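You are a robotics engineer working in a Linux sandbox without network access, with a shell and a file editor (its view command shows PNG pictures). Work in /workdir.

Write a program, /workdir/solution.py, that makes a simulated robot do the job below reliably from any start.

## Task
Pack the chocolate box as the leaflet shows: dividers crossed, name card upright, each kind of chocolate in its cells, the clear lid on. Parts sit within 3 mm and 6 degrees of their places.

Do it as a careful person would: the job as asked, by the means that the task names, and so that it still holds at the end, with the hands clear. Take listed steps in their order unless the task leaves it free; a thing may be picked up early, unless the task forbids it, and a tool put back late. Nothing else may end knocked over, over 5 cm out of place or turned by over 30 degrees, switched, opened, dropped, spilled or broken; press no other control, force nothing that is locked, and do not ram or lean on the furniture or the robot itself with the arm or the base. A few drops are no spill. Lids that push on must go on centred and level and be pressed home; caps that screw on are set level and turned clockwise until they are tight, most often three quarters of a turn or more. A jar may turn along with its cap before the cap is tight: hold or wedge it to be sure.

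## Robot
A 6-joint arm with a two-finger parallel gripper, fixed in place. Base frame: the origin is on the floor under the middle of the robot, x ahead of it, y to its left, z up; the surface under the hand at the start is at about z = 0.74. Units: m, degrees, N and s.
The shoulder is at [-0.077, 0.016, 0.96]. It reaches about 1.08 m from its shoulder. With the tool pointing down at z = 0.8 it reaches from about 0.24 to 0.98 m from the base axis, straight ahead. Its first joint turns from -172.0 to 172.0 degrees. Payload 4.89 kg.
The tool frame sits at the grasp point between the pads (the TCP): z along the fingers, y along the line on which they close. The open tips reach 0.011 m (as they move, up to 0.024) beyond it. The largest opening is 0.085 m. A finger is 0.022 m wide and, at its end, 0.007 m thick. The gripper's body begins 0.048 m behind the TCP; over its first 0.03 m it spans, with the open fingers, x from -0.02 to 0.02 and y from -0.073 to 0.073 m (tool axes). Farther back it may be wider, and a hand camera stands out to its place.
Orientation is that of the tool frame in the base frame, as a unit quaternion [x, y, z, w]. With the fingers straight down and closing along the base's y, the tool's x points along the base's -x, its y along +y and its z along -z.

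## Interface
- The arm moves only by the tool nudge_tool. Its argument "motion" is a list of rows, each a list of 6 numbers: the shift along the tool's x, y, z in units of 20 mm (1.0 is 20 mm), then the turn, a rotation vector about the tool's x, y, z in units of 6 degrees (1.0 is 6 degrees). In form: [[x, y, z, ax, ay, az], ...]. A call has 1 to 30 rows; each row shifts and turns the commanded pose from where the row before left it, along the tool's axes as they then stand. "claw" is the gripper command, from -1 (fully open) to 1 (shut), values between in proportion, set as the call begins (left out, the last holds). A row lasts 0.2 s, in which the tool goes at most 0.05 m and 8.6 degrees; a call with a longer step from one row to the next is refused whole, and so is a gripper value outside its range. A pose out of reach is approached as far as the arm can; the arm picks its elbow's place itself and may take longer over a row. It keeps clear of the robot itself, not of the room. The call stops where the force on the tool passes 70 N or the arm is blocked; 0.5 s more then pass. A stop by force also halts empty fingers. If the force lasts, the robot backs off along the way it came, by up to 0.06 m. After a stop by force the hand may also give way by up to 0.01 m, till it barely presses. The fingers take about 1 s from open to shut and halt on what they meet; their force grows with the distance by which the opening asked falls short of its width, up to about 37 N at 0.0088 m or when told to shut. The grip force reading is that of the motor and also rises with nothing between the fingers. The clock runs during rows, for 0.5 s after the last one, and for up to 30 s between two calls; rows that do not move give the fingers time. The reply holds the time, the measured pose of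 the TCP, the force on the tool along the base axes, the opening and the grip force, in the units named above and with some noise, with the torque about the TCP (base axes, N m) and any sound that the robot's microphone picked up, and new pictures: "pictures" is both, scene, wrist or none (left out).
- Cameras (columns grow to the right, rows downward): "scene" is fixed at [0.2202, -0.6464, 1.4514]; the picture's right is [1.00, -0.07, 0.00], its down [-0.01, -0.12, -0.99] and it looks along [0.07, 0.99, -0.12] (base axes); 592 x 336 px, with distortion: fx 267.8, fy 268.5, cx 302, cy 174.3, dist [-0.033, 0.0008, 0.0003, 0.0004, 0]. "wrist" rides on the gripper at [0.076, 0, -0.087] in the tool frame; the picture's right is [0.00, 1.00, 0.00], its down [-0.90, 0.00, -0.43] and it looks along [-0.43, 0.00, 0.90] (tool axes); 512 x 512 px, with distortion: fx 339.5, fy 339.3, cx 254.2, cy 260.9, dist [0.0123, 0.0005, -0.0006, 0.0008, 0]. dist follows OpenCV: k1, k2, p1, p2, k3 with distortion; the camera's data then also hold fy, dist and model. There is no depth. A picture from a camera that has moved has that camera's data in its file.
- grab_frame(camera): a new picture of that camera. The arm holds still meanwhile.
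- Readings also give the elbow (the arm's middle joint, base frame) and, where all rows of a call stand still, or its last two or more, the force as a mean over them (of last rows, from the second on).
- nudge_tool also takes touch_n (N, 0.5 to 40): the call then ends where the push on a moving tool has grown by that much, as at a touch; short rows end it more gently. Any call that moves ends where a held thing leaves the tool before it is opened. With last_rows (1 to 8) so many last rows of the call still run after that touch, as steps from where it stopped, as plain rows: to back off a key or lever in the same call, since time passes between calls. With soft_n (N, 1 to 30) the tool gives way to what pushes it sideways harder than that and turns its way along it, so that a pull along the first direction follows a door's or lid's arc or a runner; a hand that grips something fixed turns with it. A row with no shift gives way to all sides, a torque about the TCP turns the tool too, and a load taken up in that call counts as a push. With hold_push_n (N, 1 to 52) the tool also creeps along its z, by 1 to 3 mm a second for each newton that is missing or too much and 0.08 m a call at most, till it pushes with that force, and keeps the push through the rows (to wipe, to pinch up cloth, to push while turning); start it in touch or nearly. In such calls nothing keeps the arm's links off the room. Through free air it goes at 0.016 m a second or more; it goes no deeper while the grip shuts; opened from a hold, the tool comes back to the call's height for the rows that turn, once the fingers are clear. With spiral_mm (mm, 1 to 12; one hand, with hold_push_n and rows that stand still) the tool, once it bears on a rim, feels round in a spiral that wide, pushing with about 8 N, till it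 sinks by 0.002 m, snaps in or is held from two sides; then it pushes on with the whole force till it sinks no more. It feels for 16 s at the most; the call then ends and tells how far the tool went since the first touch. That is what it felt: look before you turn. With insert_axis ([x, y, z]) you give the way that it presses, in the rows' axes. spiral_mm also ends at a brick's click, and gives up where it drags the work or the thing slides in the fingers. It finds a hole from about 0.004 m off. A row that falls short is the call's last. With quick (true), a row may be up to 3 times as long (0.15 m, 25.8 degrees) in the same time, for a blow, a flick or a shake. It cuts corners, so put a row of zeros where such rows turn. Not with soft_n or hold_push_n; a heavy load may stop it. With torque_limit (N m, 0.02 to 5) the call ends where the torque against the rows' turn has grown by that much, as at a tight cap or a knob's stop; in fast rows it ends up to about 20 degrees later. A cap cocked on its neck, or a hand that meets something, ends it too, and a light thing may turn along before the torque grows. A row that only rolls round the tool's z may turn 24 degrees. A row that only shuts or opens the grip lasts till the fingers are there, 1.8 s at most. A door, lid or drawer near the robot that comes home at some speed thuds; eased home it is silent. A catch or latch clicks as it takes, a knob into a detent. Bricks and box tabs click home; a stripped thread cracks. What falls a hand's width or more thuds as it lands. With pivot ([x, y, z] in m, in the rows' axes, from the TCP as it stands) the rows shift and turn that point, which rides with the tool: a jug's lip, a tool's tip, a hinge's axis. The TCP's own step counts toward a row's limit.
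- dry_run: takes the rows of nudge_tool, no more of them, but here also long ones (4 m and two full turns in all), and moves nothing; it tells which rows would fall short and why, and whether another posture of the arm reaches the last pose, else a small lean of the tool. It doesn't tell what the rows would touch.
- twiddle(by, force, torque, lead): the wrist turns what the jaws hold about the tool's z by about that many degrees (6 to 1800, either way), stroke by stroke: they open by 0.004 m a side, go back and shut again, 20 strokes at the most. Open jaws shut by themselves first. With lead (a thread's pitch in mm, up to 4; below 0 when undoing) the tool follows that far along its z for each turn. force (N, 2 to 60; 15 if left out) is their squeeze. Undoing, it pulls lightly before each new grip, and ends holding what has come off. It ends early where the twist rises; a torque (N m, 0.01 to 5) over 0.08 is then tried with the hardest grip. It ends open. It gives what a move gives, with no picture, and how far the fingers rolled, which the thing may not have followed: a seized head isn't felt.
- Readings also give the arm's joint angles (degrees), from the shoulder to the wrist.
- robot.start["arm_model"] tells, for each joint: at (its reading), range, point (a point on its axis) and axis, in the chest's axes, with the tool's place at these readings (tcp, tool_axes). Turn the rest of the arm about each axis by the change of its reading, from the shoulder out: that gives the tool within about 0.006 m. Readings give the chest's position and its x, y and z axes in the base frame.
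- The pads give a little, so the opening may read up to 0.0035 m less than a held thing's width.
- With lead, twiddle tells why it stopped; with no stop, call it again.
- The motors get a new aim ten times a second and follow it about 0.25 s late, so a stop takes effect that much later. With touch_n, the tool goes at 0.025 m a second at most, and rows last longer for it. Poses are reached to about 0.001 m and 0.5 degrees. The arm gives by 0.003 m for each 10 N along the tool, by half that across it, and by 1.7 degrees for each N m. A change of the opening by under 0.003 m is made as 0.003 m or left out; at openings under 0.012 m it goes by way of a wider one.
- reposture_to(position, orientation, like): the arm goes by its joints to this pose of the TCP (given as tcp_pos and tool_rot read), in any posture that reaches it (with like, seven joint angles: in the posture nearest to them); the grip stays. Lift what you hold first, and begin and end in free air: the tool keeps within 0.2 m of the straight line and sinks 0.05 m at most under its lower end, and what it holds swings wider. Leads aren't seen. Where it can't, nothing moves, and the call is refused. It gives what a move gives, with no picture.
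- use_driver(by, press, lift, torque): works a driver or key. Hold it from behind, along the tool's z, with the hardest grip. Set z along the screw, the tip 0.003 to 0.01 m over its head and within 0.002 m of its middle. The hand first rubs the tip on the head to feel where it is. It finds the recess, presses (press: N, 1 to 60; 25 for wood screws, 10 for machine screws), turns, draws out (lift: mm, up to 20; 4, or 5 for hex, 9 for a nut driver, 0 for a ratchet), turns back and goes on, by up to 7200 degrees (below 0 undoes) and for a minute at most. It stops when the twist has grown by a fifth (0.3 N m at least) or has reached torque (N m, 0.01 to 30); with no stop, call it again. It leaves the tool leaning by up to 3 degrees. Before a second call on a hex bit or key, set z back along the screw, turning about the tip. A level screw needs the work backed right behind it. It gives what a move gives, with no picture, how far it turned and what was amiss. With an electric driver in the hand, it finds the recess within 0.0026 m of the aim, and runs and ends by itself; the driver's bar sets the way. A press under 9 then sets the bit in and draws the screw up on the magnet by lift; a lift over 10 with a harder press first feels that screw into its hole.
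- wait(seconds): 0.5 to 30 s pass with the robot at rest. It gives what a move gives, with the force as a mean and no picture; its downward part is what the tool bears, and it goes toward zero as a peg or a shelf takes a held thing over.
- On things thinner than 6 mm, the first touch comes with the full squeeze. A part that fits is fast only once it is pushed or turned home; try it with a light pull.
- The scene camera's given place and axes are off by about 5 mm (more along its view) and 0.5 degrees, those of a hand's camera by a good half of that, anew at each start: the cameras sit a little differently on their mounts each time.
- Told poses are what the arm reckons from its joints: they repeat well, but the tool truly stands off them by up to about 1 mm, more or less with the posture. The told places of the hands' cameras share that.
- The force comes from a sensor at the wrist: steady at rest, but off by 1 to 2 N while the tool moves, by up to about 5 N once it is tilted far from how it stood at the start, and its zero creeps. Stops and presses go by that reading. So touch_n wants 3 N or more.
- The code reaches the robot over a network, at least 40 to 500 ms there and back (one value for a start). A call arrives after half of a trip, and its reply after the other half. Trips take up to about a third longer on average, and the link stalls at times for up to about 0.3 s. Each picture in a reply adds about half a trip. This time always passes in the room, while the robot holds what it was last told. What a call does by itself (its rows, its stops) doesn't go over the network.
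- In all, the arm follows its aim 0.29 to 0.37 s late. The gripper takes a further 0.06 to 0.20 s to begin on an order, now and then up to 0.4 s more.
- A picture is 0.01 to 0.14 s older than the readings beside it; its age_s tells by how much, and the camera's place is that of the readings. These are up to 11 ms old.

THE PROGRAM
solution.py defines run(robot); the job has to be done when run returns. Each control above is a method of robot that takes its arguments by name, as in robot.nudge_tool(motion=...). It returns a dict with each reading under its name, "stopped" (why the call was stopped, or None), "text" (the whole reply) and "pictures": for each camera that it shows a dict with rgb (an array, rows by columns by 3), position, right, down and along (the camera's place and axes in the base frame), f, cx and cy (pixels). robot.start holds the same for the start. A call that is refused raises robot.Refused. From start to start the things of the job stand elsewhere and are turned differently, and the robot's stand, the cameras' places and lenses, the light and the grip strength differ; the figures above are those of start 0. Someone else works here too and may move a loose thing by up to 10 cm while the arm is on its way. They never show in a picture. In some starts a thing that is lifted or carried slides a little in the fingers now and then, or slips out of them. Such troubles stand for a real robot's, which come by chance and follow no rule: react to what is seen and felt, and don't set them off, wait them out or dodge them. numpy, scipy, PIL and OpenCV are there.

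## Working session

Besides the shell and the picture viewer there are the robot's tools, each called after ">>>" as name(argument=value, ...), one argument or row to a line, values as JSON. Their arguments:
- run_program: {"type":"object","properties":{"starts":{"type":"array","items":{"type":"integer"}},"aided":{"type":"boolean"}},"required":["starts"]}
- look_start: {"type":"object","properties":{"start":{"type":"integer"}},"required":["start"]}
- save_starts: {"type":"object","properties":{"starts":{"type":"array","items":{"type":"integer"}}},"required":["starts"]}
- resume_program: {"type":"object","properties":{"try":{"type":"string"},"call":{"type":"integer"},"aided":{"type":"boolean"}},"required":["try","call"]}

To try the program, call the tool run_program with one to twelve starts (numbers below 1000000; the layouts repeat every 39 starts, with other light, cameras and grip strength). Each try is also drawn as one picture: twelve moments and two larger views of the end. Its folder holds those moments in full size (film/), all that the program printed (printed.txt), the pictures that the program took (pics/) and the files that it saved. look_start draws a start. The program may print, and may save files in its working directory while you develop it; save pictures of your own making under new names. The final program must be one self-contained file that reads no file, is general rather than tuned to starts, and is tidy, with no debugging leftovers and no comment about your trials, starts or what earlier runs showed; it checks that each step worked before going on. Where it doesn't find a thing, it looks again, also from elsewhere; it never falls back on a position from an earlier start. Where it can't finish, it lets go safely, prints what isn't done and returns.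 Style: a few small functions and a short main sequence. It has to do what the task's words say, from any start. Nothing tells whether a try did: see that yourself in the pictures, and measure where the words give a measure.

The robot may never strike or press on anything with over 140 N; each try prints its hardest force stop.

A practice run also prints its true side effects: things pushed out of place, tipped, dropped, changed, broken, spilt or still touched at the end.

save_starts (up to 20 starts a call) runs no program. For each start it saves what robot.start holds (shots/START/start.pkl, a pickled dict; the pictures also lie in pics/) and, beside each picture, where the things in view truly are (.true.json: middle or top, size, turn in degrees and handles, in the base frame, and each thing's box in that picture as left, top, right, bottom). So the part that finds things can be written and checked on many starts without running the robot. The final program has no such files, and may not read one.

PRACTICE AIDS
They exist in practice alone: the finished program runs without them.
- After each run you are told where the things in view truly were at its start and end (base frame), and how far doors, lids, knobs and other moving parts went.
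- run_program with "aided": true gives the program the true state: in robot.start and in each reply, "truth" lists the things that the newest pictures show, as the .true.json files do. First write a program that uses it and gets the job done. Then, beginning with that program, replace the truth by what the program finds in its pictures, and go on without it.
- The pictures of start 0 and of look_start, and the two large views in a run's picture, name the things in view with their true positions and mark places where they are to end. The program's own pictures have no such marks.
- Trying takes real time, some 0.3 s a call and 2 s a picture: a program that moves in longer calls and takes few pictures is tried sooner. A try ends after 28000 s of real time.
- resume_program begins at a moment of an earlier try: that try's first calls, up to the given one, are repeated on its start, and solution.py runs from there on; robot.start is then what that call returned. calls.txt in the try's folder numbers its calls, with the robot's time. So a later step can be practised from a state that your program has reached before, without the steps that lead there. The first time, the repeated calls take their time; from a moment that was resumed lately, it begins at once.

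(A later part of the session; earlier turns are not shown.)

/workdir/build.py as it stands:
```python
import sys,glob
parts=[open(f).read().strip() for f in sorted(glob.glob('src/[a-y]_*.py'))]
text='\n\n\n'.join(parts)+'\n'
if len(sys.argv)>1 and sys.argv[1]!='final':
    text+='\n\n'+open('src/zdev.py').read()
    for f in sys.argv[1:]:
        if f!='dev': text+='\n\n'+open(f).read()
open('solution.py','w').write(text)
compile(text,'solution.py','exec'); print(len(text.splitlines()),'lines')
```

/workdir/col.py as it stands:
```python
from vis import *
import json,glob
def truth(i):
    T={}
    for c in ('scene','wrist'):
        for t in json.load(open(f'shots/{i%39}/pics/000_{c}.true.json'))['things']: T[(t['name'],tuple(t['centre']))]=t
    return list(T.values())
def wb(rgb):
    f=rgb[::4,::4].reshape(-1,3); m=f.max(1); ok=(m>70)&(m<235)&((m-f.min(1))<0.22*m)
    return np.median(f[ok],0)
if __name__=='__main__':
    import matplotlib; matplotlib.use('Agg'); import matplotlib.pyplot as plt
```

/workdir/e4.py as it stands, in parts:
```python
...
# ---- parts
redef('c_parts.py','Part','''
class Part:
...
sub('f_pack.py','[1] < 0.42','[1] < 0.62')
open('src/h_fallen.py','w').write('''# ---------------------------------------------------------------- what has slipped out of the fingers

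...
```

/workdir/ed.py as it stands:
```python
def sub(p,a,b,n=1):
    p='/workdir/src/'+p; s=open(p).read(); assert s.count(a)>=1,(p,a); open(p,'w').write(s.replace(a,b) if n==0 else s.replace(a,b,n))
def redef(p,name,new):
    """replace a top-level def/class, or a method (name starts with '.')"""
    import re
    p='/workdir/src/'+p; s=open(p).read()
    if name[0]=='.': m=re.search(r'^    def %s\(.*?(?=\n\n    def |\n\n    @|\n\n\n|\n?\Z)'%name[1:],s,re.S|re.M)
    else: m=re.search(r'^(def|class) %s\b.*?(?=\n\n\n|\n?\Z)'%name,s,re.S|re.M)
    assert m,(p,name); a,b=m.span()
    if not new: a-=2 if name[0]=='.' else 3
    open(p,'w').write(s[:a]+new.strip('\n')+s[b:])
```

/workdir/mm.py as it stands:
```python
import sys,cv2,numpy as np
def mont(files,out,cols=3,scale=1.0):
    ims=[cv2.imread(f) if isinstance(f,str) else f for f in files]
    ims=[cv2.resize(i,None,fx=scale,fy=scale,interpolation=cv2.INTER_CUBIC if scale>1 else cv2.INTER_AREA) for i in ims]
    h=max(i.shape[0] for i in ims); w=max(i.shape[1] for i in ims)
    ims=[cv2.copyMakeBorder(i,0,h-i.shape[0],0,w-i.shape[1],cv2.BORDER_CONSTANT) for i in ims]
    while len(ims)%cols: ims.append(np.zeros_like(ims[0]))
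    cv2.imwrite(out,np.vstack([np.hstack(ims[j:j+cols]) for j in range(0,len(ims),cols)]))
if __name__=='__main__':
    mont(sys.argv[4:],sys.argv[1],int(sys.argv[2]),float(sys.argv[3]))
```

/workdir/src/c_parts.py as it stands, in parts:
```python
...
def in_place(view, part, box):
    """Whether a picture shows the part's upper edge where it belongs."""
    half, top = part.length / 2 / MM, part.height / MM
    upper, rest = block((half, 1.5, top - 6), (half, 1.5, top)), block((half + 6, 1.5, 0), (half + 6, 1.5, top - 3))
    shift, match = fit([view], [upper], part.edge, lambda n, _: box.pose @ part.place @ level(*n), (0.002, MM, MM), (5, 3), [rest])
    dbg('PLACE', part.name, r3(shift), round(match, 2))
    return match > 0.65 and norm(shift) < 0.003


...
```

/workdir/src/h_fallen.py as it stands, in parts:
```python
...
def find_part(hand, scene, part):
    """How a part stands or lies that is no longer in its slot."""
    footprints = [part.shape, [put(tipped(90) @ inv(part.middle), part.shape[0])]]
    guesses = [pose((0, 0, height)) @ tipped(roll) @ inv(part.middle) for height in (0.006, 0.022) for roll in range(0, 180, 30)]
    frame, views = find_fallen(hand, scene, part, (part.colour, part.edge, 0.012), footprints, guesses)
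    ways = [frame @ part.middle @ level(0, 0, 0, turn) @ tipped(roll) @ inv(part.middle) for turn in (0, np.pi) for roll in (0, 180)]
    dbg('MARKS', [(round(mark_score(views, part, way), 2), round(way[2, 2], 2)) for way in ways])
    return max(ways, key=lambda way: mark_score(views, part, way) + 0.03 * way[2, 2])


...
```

```bash
cd /workdir && grep -H "PLACE\|MARKS\|topple\|TROUBLE\|DROP\|set_up" runs/019_*/dev.txt | cut -c1-220; ls runs/019_start112
```

```text
runs/019_start112/dev.txt:PLACE long divider [-3.5, 0.9, 0.1] 0.92
runs/019_start112/dev.txt: fit_part TROUBLE the long divider is not in its place
runs/019_start112/dev.txt:MARKS [(np.float64(0.49), np.float64(1.0)), (np.float64(0.03), np.float64(-1.0)), (np.float64(0.49), np.float64(1.0)), (np.float64(0.03), np.float64(-1.0))]
runs/019_start112/dev.txt:PLACE long divider [-1.6, 0.6, 0.2] 0.93
runs/019_start112/dev.txt:DROP at [782.1, 154.1, 855.0] yaw 162.08 tilt 180.0
runs/019_start112/dev.txt: insert TROUBLE it slipped out of the fingers
runs/019_start112/dev.txt: fit_part TROUBLE it slipped out of the fingers
runs/019_start112/dev.txt:MARKS [(np.float64(-0.23), np.float64(-1.0)), (np.float64(0.46), np.float64(1.0)), (np.float64(-0.23), np.float64(-1.0)), (np.float64(0.46), np.float64(1.0))]
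runs/019_start112/dev.txt:PLACE long divider [0.1, 0.6, 0.2] 0.92
runs/019_start112/dev.txt:DROP at [827.9, 244.2, 855.0] yaw -128.36 tilt 180.0
runs/019_start112/dev.txt: insert TROUBLE it slipped out of the fingers
runs/019_start112/dev.txt: fit_part TROUBLE it slipped out of the fingers
runs/019_start112/dev.txt:MARKS [(np.float64(-0.25), np.float64(0.99)), (np.float64(-0.28), np.float64(-0.99)), (np.float64(-0.25), np.float64(0.99)), (np.float64(-0.28), np.float64(-0.99))]
runs/019_start112/dev.txt: set_up(., ., short divider, [837.4, 287.5, 749.4] yaw -118.53 tilt 9.7) -> None [0.9s]
runs/019_start112/dev.txt:MARKS [(np.float64(0.18), np.float64(1.0)), (np.float64(-0.36), np.float64(-1.0)), (np.float64(0.18), np.float64(1.0)), (np.float64(-0.36), np.float64(-1.0))]
runs/019_start112/dev.txt:PLACE short divider [0.2, 1.1, 0.9] 0.87
runs/019_start112/dev.txt:DROP at [826.5, 178.9, 855.0] yaw -145.42 tilt 180.0
runs/019_start112/dev.txt: insert TROUBLE it slipped out of the fingers
runs/019_start112/dev.txt: fit_part TROUBLE it slipped out of the fingers
runs/019_start112/dev.txt:MARKS [(np.float64(-0.13), np.float64(1.0)), (np.float64(-0.4), np.float64(-1.0)), (np.float64(-0.13), np.float64(1.0)), (np.float64(-0.4), np.float64(-1.0))]
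runs/019_start112/dev.txt:PLACE short divider [0.1, 0.5, 0.1] 0.88
runs/019_start112/dev.txt:DROP at [891.5, 257.1, 855.0] yaw -118.34 tilt 180.0
runs/019_start112/dev.txt: insert TROUBLE it slipped out of the fingers
runs/019_start112/dev.txt: fit_part TROUBLE it slipped out of the fingers
runs/019_start112/dev.txt:MARKS [(np.float64(-0.33), np.float64(1.0)), (np.float64(-0.27), np.float64(-1.0)), (np.float64(-0.33), np.float64(1.0)), (np.float64(-0.27), np.float64(-1.0))]
runs/019_start112/dev.txt:PLACE short divider [1.6, -0.6, 0.3] 0.87
runs/019_start112/dev.txt:PLACE name card [-0.3, 0.1, 1.0] 1.0
runs/019_start113/dev.txt:DROP at [187.4, 510.5, 855.0] yaw 164.34 tilt 180.0
runs/019_start113/dev.txt: insert TROUBLE it slipped out of the fingers
runs/019_start113/dev.txt: fit_part TROUBLE it slipped out of the fingers
runs/019_start113/dev.txt:MARKS [(np.float64(0.5), np.float64(1.0)), (np.float64(-0.23), np.float64(-1.0)), (np.float64(0.5), np.float64(1.0)), (np.float64(-0.23), np.float64(-1.0))]
runs/019_start113/dev.txt:PLACE long divider [-0.8, 0.7, 0.2] 0.92
runs/019_start113/dev.txt:PLACE long divider [0.1, 0.4, 0.1] 0.92
runs/019_start113/dev.txt:DROP at [224.4, 575.4, 855.0] yaw 171.78 tilt 180.0
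runs/019_start113/dev.txt: insert TROUBLE it slipped out of the fingers
runs/019_start113/dev.txt: fit_part TROUBLE it slipped out of the fingers
runs/019_start113/dev.txt:MARKS [(np.float64(0.53), np.float64(1.0)), (np.float64(-0.31), np.float64(-1.0)), (np.float64(0.53), np.float64(1.0)), (np.float64(-0.31), np.float64(-1.0))]
runs/019_start113/dev.txt:PLACE short divider [-0.0, -0.1, 0.0] 0.92
runs/019_start113/dev.txt:DROP at [260.5, 603.6, 855.0] yaw -173.21 tilt 180.0
runs/019_start113/dev.txt: insert TROUBLE it slipped out of the fingers
runs/019_start113/dev.txt: fit_part TROUBLE it slipped out of the fingers
runs/019_start113/dev.txt:MARKS [(np.float64(0.08), np.float64(0.97)), (np.float64(-0.25), np.float64(-0.97)), (np.float64(0.08), np.float64(0.97)), (np.float64(-0.25), np.float64(-0.97))]
runs/019_start113/dev.txt: set_up(., ., short divider, [261.2, 603.6, 753.0] yaw -172.64 tilt 13.9) -> None [1.0s]
runs/019_start113/dev.txt:MARKS [(np.float64(0.17), np.float64(1.0)), (np.float64(-0.33), np.float64(-1.0)), (np.float64(0.17), np.float64(1.0)), (np.float64(-0.33), np.float64(-1.0))]
runs/019_start113/dev.txt:PLACE short divider [0.1, -0.3, 0.6] 0.88
runs/019_start113/dev.txt:PLACE short divider [0.7, -0.4, 0.6] 0.9
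runs/019_start113/dev.txt:PLACE name card [0.2, 0.1, 0.1] 1.0
runs/019_start116/dev.txt:DROP at [370.8, 620.1, 854.8] yaw -179.88 tilt 180.0
runs/019_start116/dev.txt: insert TROUBLE it slipped out of the fingers
runs/019_start116/dev.txt: fit_part TROUBLE it slipped out of the fingers
runs/019_start116/dev.txt:MARKS [(np.float64(0.59), np.float64(1.0)), (np.float64(-0.33), np.float64(-1.0)), (np.float64(0.59), np.float64(1.0)), (np.float64(-0.33), np.float64(-1.0))]
runs/019_start116/dev.txt:PLACE long divider [-1.3, 0.4, 0.0] 0.92
runs/019_start116/dev.txt:PLACE long divider [1.0, 0.4, -0.4] 0.92
runs/019_start116/dev.txt:PLACE short divider [-0.0, -0.4, 0.1] 0.87
runs/019_start116/dev.txt:PLACE short divider [0.2, 0.1, 0.8] 0.86
runs/019_start116/dev.txt:DROP at [164.8, 667.4, 855.0] yaw -165.91 tilt 180.0
runs/019_start116/dev.txt: insert TROUBLE it slipped out of the fingers
runs/019_start116/dev.txt: fit_part TROUBLE it slipped out of the fingers
runs/019_start116/dev.txt:MARKS [(np.float64(0.17), np.float64(1.0)), (np.float64(-0.34), np.float64(-1.0)), (np.float64(0.17), np.float64(1.0)), (np.float64(-0.34), np.float64(-1.0))]
runs/019_start116/dev.txt:PLACE short divider [0.6, -0.7, 0.5] 0.89
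runs/019_start116/dev.txt:DROP at [136.9, 705.8, 855.0] yaw -173.56 tilt 180.0
runs/019_start116/dev.txt: insert TROUBLE it slipped out of the fingers
runs/019_start116/dev.txt: fit_part TROUBLE it slipped out of the fingers
runs/019_start116/dev.txt:MARKS [(np.float64(0.65), np.float64(1.0)), (np.float64(0.0), np.float64(-1.0)), (np.float64(0.0), np.float64(1.0)), (np.float64(-0.33), np.float64(-1.0))]
runs/019_start116/dev.txt:PLACE name card [0.6, 0.2, 0.2] 1.0
calls.txt
dev.txt
film
film.png
meta.pkl
pics
printed.txt
solution.py
```

```bash
cd /workdir && grep -v "claw" runs/019_start112/dev.txt | sed -n 1,110p | cut -c1-220 | grep -n "" | sed -n 30,110p
```

```text
30: fit(rack [853.0, 280.9, 740.0] yaw -118.80 tilt 0.0, (.), [853.0, 280.9, 740.0] yaw -118.80 tilt 0.0, 0.0030, (12, 6, 3, 3)) -> ([851.2, 279.4, 740.0] yaw -118.57 tilt 0.0, 0.8520) [0.1s]
31: seek(., rack [851.2, 279.4, 740.0] yaw -118.57 tilt 0.0) -> . [0.2s]
32:  look #33 by look_at t=80.6
33: fit(rack [851.2, 279.4, 740.0] yaw -118.57 tilt 0.0, (.), [851.2, 279.4, 740.0] yaw -118.57 tilt 0.0, 0.0030, (12, 6, 3, 3)) -> ([851.1, 279.7, 740.0] yaw -118.55 tilt 0.0, 0.8599) [0.1s]
34: seek(., rack [851.1, 279.7, 740.0] yaw -118.55 tilt 0.0) -> . [0.1s]
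35:  look #37 by take_part t=87.8
36: fit_slot(., long divider, [780.8, 317.9, 748.0] yaw -118.55 tilt 0.0) -> ([781.3, 318.0, 748.0] yaw -118.54 tilt 0.0, 0.9524) [0.2s]
37:  look #39 by take_part t=90.2
38: fit_slot(., long divider, [781.3, 318.0, 748.0] yaw -118.54 tilt 0.0) -> ([781.3, 317.6, 748.0] yaw -118.58 tilt 0.0, 0.9394) [0.4s]
39:   #40 nudge_tool {'touch_n': 6} tcp [0.7817, 0.3178, 0.7801] F [0.1, 0.4, 0.7] w 0.0185 g 0.0 STOP None []
40: lower(., [781.3, 317.6, 780.4] yaw -118.58 tilt 180.0, 6, 0.0040) -> -0.0003 [0.0s]
41: take_part(., ., long divider, [780.8, 317.9, 748.0] yaw -118.55 tilt 0.0) -> [0.4, -0.0, 32.1] yaw -0.00 tilt 180.0 [0.7s]
42:  look #45 by hover t=103.7
43: fit(box [780.9, 20.9, 740.0] yaw -89.64 tilt 0.0, (.), [780.9, 20.9, 740.0] yaw -89.64 tilt 0.0, 0.0007, (6, 3, 3)) -> ([780.9, 21.5, 740.0] yaw -89.63 tilt 0.0, 0.9748) [0.0s]
44: track(box [780.9, 21.5, 740.0] yaw -89.63 tilt 0.0, .) -> True [0.0s]
45: fit_hold(., long divider, [0.4, -0.0, 32.1] yaw -0.00 tilt 180.0) -> ([0.8, -0.6, 32.1] yaw -0.18 tilt 180.0, 0.9781) [0.0s]
46:   #47 nudge_tool {'touch_n': 6} tcp [0.7974, 0.0211, 0.777] F [-0.2, 0.1, 1.2] w 0.0028 g 20.0 STOP stopped in row 16: the force on the tool changed by as much as was asked; the commanded pose now lies on the row's line
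47: lower(., [797.6, 20.9, 774.1] yaw 90.19 tilt 180.0, 6, 0.0015) -> 0.0029 [0.0s]
48: insert(., long divider, box [780.9, 21.5, 740.0] yaw -89.63 tilt 0.0, [0.4, -0.0, 32.1] yaw -0.00 tilt 180.0) -> None [0.2s]
49:  look #54 by look_at t=121.9
50: fit(box [780.9, 21.5, 740.0] yaw -89.63 tilt 0.0, (.), [780.9, 21.5, 740.0] yaw -89.63 tilt 0.0, 0.0030, (12, 6, 3, 3)) -> ([781.0, 21.2, 740.0] yaw -89.55 tilt 0.0, 0.9930) [0.0s]
51: seek(., box [781.0, 21.2, 740.0] yaw -89.55 tilt 0.0) -> . [0.1s]
52:PLACE long divider [-3.5, 0.9, 0.1] 0.92
53: in_place(., long divider, box [781.0, 21.2, 740.0] yaw -89.55 tilt 0.0) -> False [0.0s]
54: fit_part TROUBLE the long divider is not in its place
55: free_hand(.) -> None [0.0s]
56:  look #57 by look_at t=126.8
57: fit(rack [851.1, 279.7, 740.0] yaw -118.55 tilt 0.0, (.), [851.1, 279.7, 740.0] yaw -118.55 tilt 0.0, 0.0030, (12, 6, 3, 3)) -> ([851.7, 279.5, 740.0] yaw -118.58 tilt 0.0, 0.7865) [0.1s]
58: fit(rack [851.1, 279.7, 740.0] yaw -118.55 tilt 0.0, (.), [850.5, 277.9, 740.0] yaw -118.55 tilt 0.0) -> ([851.6, 279.5, 740.0] yaw -118.58 tilt 0.0, 0.7645) [0.1s]
59: seek(., rack [851.7, 279.5, 740.0] yaw -118.58 tilt 0.0) -> . [0.4s]
60:  look #59 by look_at t=130.5
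61:  look #61 by look_at t=133.9
62:  look #63 by look_at t=137.2
63:  look #65 by look_at t=145.3
64:  look #67 by look_at t=149.5
65:  look #69 by look_at t=152.6
66:  look #71 by look_at t=156.8
67: find_fallen(., ., long divider, (., ., 0.0120), ((#), (#)), ([0.0, 0.0, -2.0] yaw 0.00 tilt 0.0, [0.0, 4.0, -0.9] yaw 0.00 tilt 30.0, [0.0, 6.9, 2.0] yaw 0.00 tilt 60.0, [0.0, 8.0, 6.0] yaw 0.00 tilt 90.0, [0.0, 6.9, 10
68:MARKS [(np.float64(0.49), np.float64(1.0)), (np.float64(0.03), np.float64(-1.0)), (np.float64(0.49), np.float64(1.0)), (np.float64(0.03), np.float64(-1.0))]
69: find_part(., ., long divider) -> [798.0, 23.8, 746.0] yaw 90.22 tilt 2.7 [4.3s]
70: plan_rescue(., long divider, [798.0, 23.8, 746.0] yaw 90.22 tilt 2.7) -> ([796.3, 29.9, 781.4] yaw 89.54 tilt 165.4, [2.8, 0.0, 35.8] yaw -0.00 tilt 166.0, 0.0030) [0.4s]
71: recover(., ., long divider) -> [797.6, 23.8, 746.0] yaw 90.22 tilt 0.0 [4.7s]
72:  look #75 by take_part t=169.6
73: fit_slot(., long divider, [797.6, 23.8, 746.0] yaw 90.22 tilt 0.0) -> ([797.4, 20.9, 746.0] yaw 90.58 tilt 0.0, 0.9760) [0.3s]
74:  look #77 by take_part t=172.1
75: fit_slot(., long divider, [797.4, 20.9, 746.0] yaw 90.58 tilt 0.0) -> ([797.7, 21.9, 746.0] yaw 90.50 tilt 0.0, 0.9870) [0.2s]
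76:   #78 nudge_tool {'touch_n': 6} tcp [0.7979, 0.0221, 0.778] F [0.2, -0.2, 0.2] w 0.0185 g 0.0 STOP None []
77: lower(., [797.7, 21.9, 778.4] yaw 90.50 tilt 180.0, 6, 0.0040) -> -0.0004 [0.0s]
78: take_part(., ., long divider, [797.6, 23.8, 746.0] yaw 90.22 tilt 0.0) -> [-0.2, -0.0, 32.0] yaw -0.00 tilt 180.0 [0.7s]
79:  look #83 by hover t=180.8
80: fit(box [781.0, 21.2, 740.0] yaw -89.55 tilt 0.0, (.), [781.0, 21.2, 740.0] yaw -89.55 tilt 0.0, 0.0007, (6, 3, 3)) -> ([781.7, 21.4, 740.0] yaw -89.31 tilt 0.0, 0.9874) [0.0s]
81: track(box [781.7, 21.4, 740.0] yaw -89.31 tilt 0.0, .) -> True [0.0s]
82: fit_hold(., long divider, [-0.2, -0.0, 32.0] yaw -0.00 tilt 180.0) -> ([-0.0, -0.2, 32.0] yaw -0.19 tilt 180.0, 1.0000) [0.0s]
83:   #85 nudge_tool {'touch_n': 6} tcp [0.7981, 0.0223, 0.7779] F [0.4, -0.2, 1.1] w 0.0028 g 19.2 STOP stopped in row 16: the force on the tool changed by as much as was asked; the commanded pose now lies on the row's lin
84: lower(., [797.9, 21.6, 774.0] yaw 90.50 tilt 180.0, 6, 0.0015) -> 0.0039 [0.0s]
85: insert(., long divider, box [781.7, 21.4, 740.0] yaw -89.31 tilt 0.0, [-0.2, -0.0, 32.0] yaw -0.00 tilt 180.0) -> None [0.1s]
86:  look #92 by look_at t=199.1
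87: fit(box [781.7, 21.4, 740.0] yaw -89.31 tilt 0.0, (.), [781.7, 21.4, 740.0] yaw -89.31 tilt 0.0, 0.0030, (12, 6, 3, 3)) -> ([781.6, 21.4, 740.0] yaw -89.36 tilt 0.0, 0.9965) [0.0s]
88: seek(., box [781.6, 21.4, 740.0] yaw -89.36 tilt 0.0) -> . [0.1s]
89:PLACE long divider [-1.6, 0.6, 0.2] 0.93
90: in_place(., long divider, box [781.6, 21.4, 740.0] yaw -89.36 tilt 0.0) -> True [0.0s]
91: fit_part(., ., long divider) -> None [6.1s]
92:  look #94 by look_at t=203.2
93: fit(rack [851.7, 279.5, 740.0] yaw -118.58 tilt 0.0, (.), [851.7, 279.5, 740.0] yaw -118.58 tilt 0.0, 0.0030, (12, 6, 3, 3)) -> ([851.6, 279.6, 740.0] yaw -118.60 tilt 0.0, 0.7924) [0.1s]
94: fit(rack [851.7, 279.5, 740.0] yaw -118.58 tilt 0.0, (.), [850.4, 279.7, 740.0] yaw -118.58 tilt 0.0) -> ([851.6, 279.7, 740.0] yaw -118.61 tilt 0.0, 0.7865) [0.1s]
95: seek(., rack [851.6, 279.6, 740.0] yaw -118.60 tilt 0.0) -> . [0.3s]
96:  look #98 by take_part t=210.9
97: fit_slot(., long divider, [809.4, 302.6, 748.0] yaw -118.60 tilt 0.0) -> ([809.2, 302.4, 748.0] yaw -118.58 tilt 0.0, 0.9810) [0.2s]
98:  look #100 by take_part t=213.2
99: fit_slot(., long divider, [809.2, 302.4, 748.0] yaw -118.58 tilt 0.0) -> ([809.1, 302.3, 748.0] yaw -118.55 tilt 0.0, 0.9610) [0.2s]
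100:   #101 nudge_tool {'touch_n': 6} tcp [0.8098, 0.3024, 0.7797] F [0.2, -0.1, 0.7] w 0.0179 g 0.0 STOP None []
101: lower(., [809.1, 302.3, 780.4] yaw -118.55 tilt 180.0, 6, 0.0040) -> -0.0007 [0.0s]
102: take_part(., ., long divider, [809.4, 302.6, 748.0] yaw -118.60 tilt 0.0) -> [0.4, -0.0, 31.8] yaw -0.00 tilt 180.0 [0.5s]
103:DROP at [782.1, 154.1, 855.0] yaw 162.08 tilt 180.0
104: insert TROUBLE it slipped out of the fingers
105: fit_part TROUBLE it slipped out of the fingers
106: free_hand(.) -> None [0.0s]
107:  look #113 by look_at t=236.4
108: fit(rack [851.6, 279.6, 740.0] yaw -118.60 tilt 0.0, (.), [851.6, 279.6, 740.0] yaw -118.60 tilt 0.0, 0.0030, (12, 6, 3, 3)) -> ([851.1, 280.0, 740.0] yaw -118.92 tilt 0.0, 0.8212) [0.0s]
109: seek(., rack [851.1, 280.0, 740.0] yaw -118.92 tilt 0.0) -> . [0.1s]
110:  look #115 by look_at t=240.8
```

```bash
cd /workdir && cat dv.py; cat runs/019_start112/printed.txt | head -40
```

```text
import pickle,numpy as np,cv2,time,glob,sys,os
from mm import mont
from col import truth
for _f in sorted(glob.glob('/workdir/src/[a-x]_*.py')): exec(compile(open(_f).read(),_f,'exec'))
def r3(x, k=1000, n=1): return np.round(np.array(x) * k, n).tolist()
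def P(f): return f"{r3(f[:3,3])} yaw {yaw_of(f)/DEG:.2f} tilt {np.degrees(np.arccos(np.clip(f[2,2],-1,1))):.1f}"
def rd(run):
    return run if os.path.isdir(run) else sorted(glob.glob(f'/workdir/runs/*{run}'))[-1]
def metas(run):
    M=pickle.load(open(rd(run)+'/meta.pkl','rb'))
    F=sorted(glob.glob(rd(run)+'/pics/*_wrist.png'),key=lambda f:int(os.path.basename(f).split('_')[0]))
    for m,f in zip(M,F[len(F)-len(M):]): m['file']=f
    return M
def V(run,m,mount=None):
    if isinstance(m,int): m=[x for x in metas(run) if x['n']==m][0]
    rgb=cv2.imread(m['file'])[...,::-1]
    v=View(dict(m['pic'],rgb=rgb),m['mount'] if mount is None else mount,m['tool'],m['width']); v.bgr=rgb[...,::-1].copy(); v.n=m['n']; v.by=m['by']; return v
def draw(v,shape,frame,col=(0,255,0),k=1,im=None):
    im=cv2.resize(v.bgr,None,fx=k,fy=k,interpolation=cv2.INTER_CUBIC) if im is None else im
    pts,_=silhouette(v,shape,frame)
    for p in v.pixels(put(frame,pts)): cv2.circle(im,tuple(np.int32(np.round((p+.5)*k-.5))),0 if k<2 else 1,col,-1)
    return im
def lab(v,im=None):
    im=v.bgr.copy() if im is None else im; cv2.putText(im,f'{v.n} {v.by}',(4,16),0,.55,(0,255,255),1); return im
if __name__=='__main__':
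    run=sys.argv[1]; ns=[int(x) for x in sys.argv[4:]] or [m['n'] for m in metas(run)]
    mont([lab(V(run,n)) for n in ns],'/workdir/tmp/m.png',int(sys.argv[2]),float(sys.argv[3]))
Trying again: the long divider is not in its place
Trying again: it slipped out of the fingers
Trying again: it slipped out of the fingers
Trying again: it slipped out of the fingers
Trying again: it slipped out of the fingers
The box is packed.
```

```bash
cd /workdir && python - <<'E'
from ed import *
sub('c_parts.py',"return match > 0.65 and norm(shift) < 0.003","return match > 0.65 and norm(shift * (0.4, 1, 1)) < 0.003")
sub('h_fallen.py',"+ 0.03 * way[2, 2]","+ 0.1 * way[2, 2]")
E
python build.py dev
```

```text
1599 lines
```

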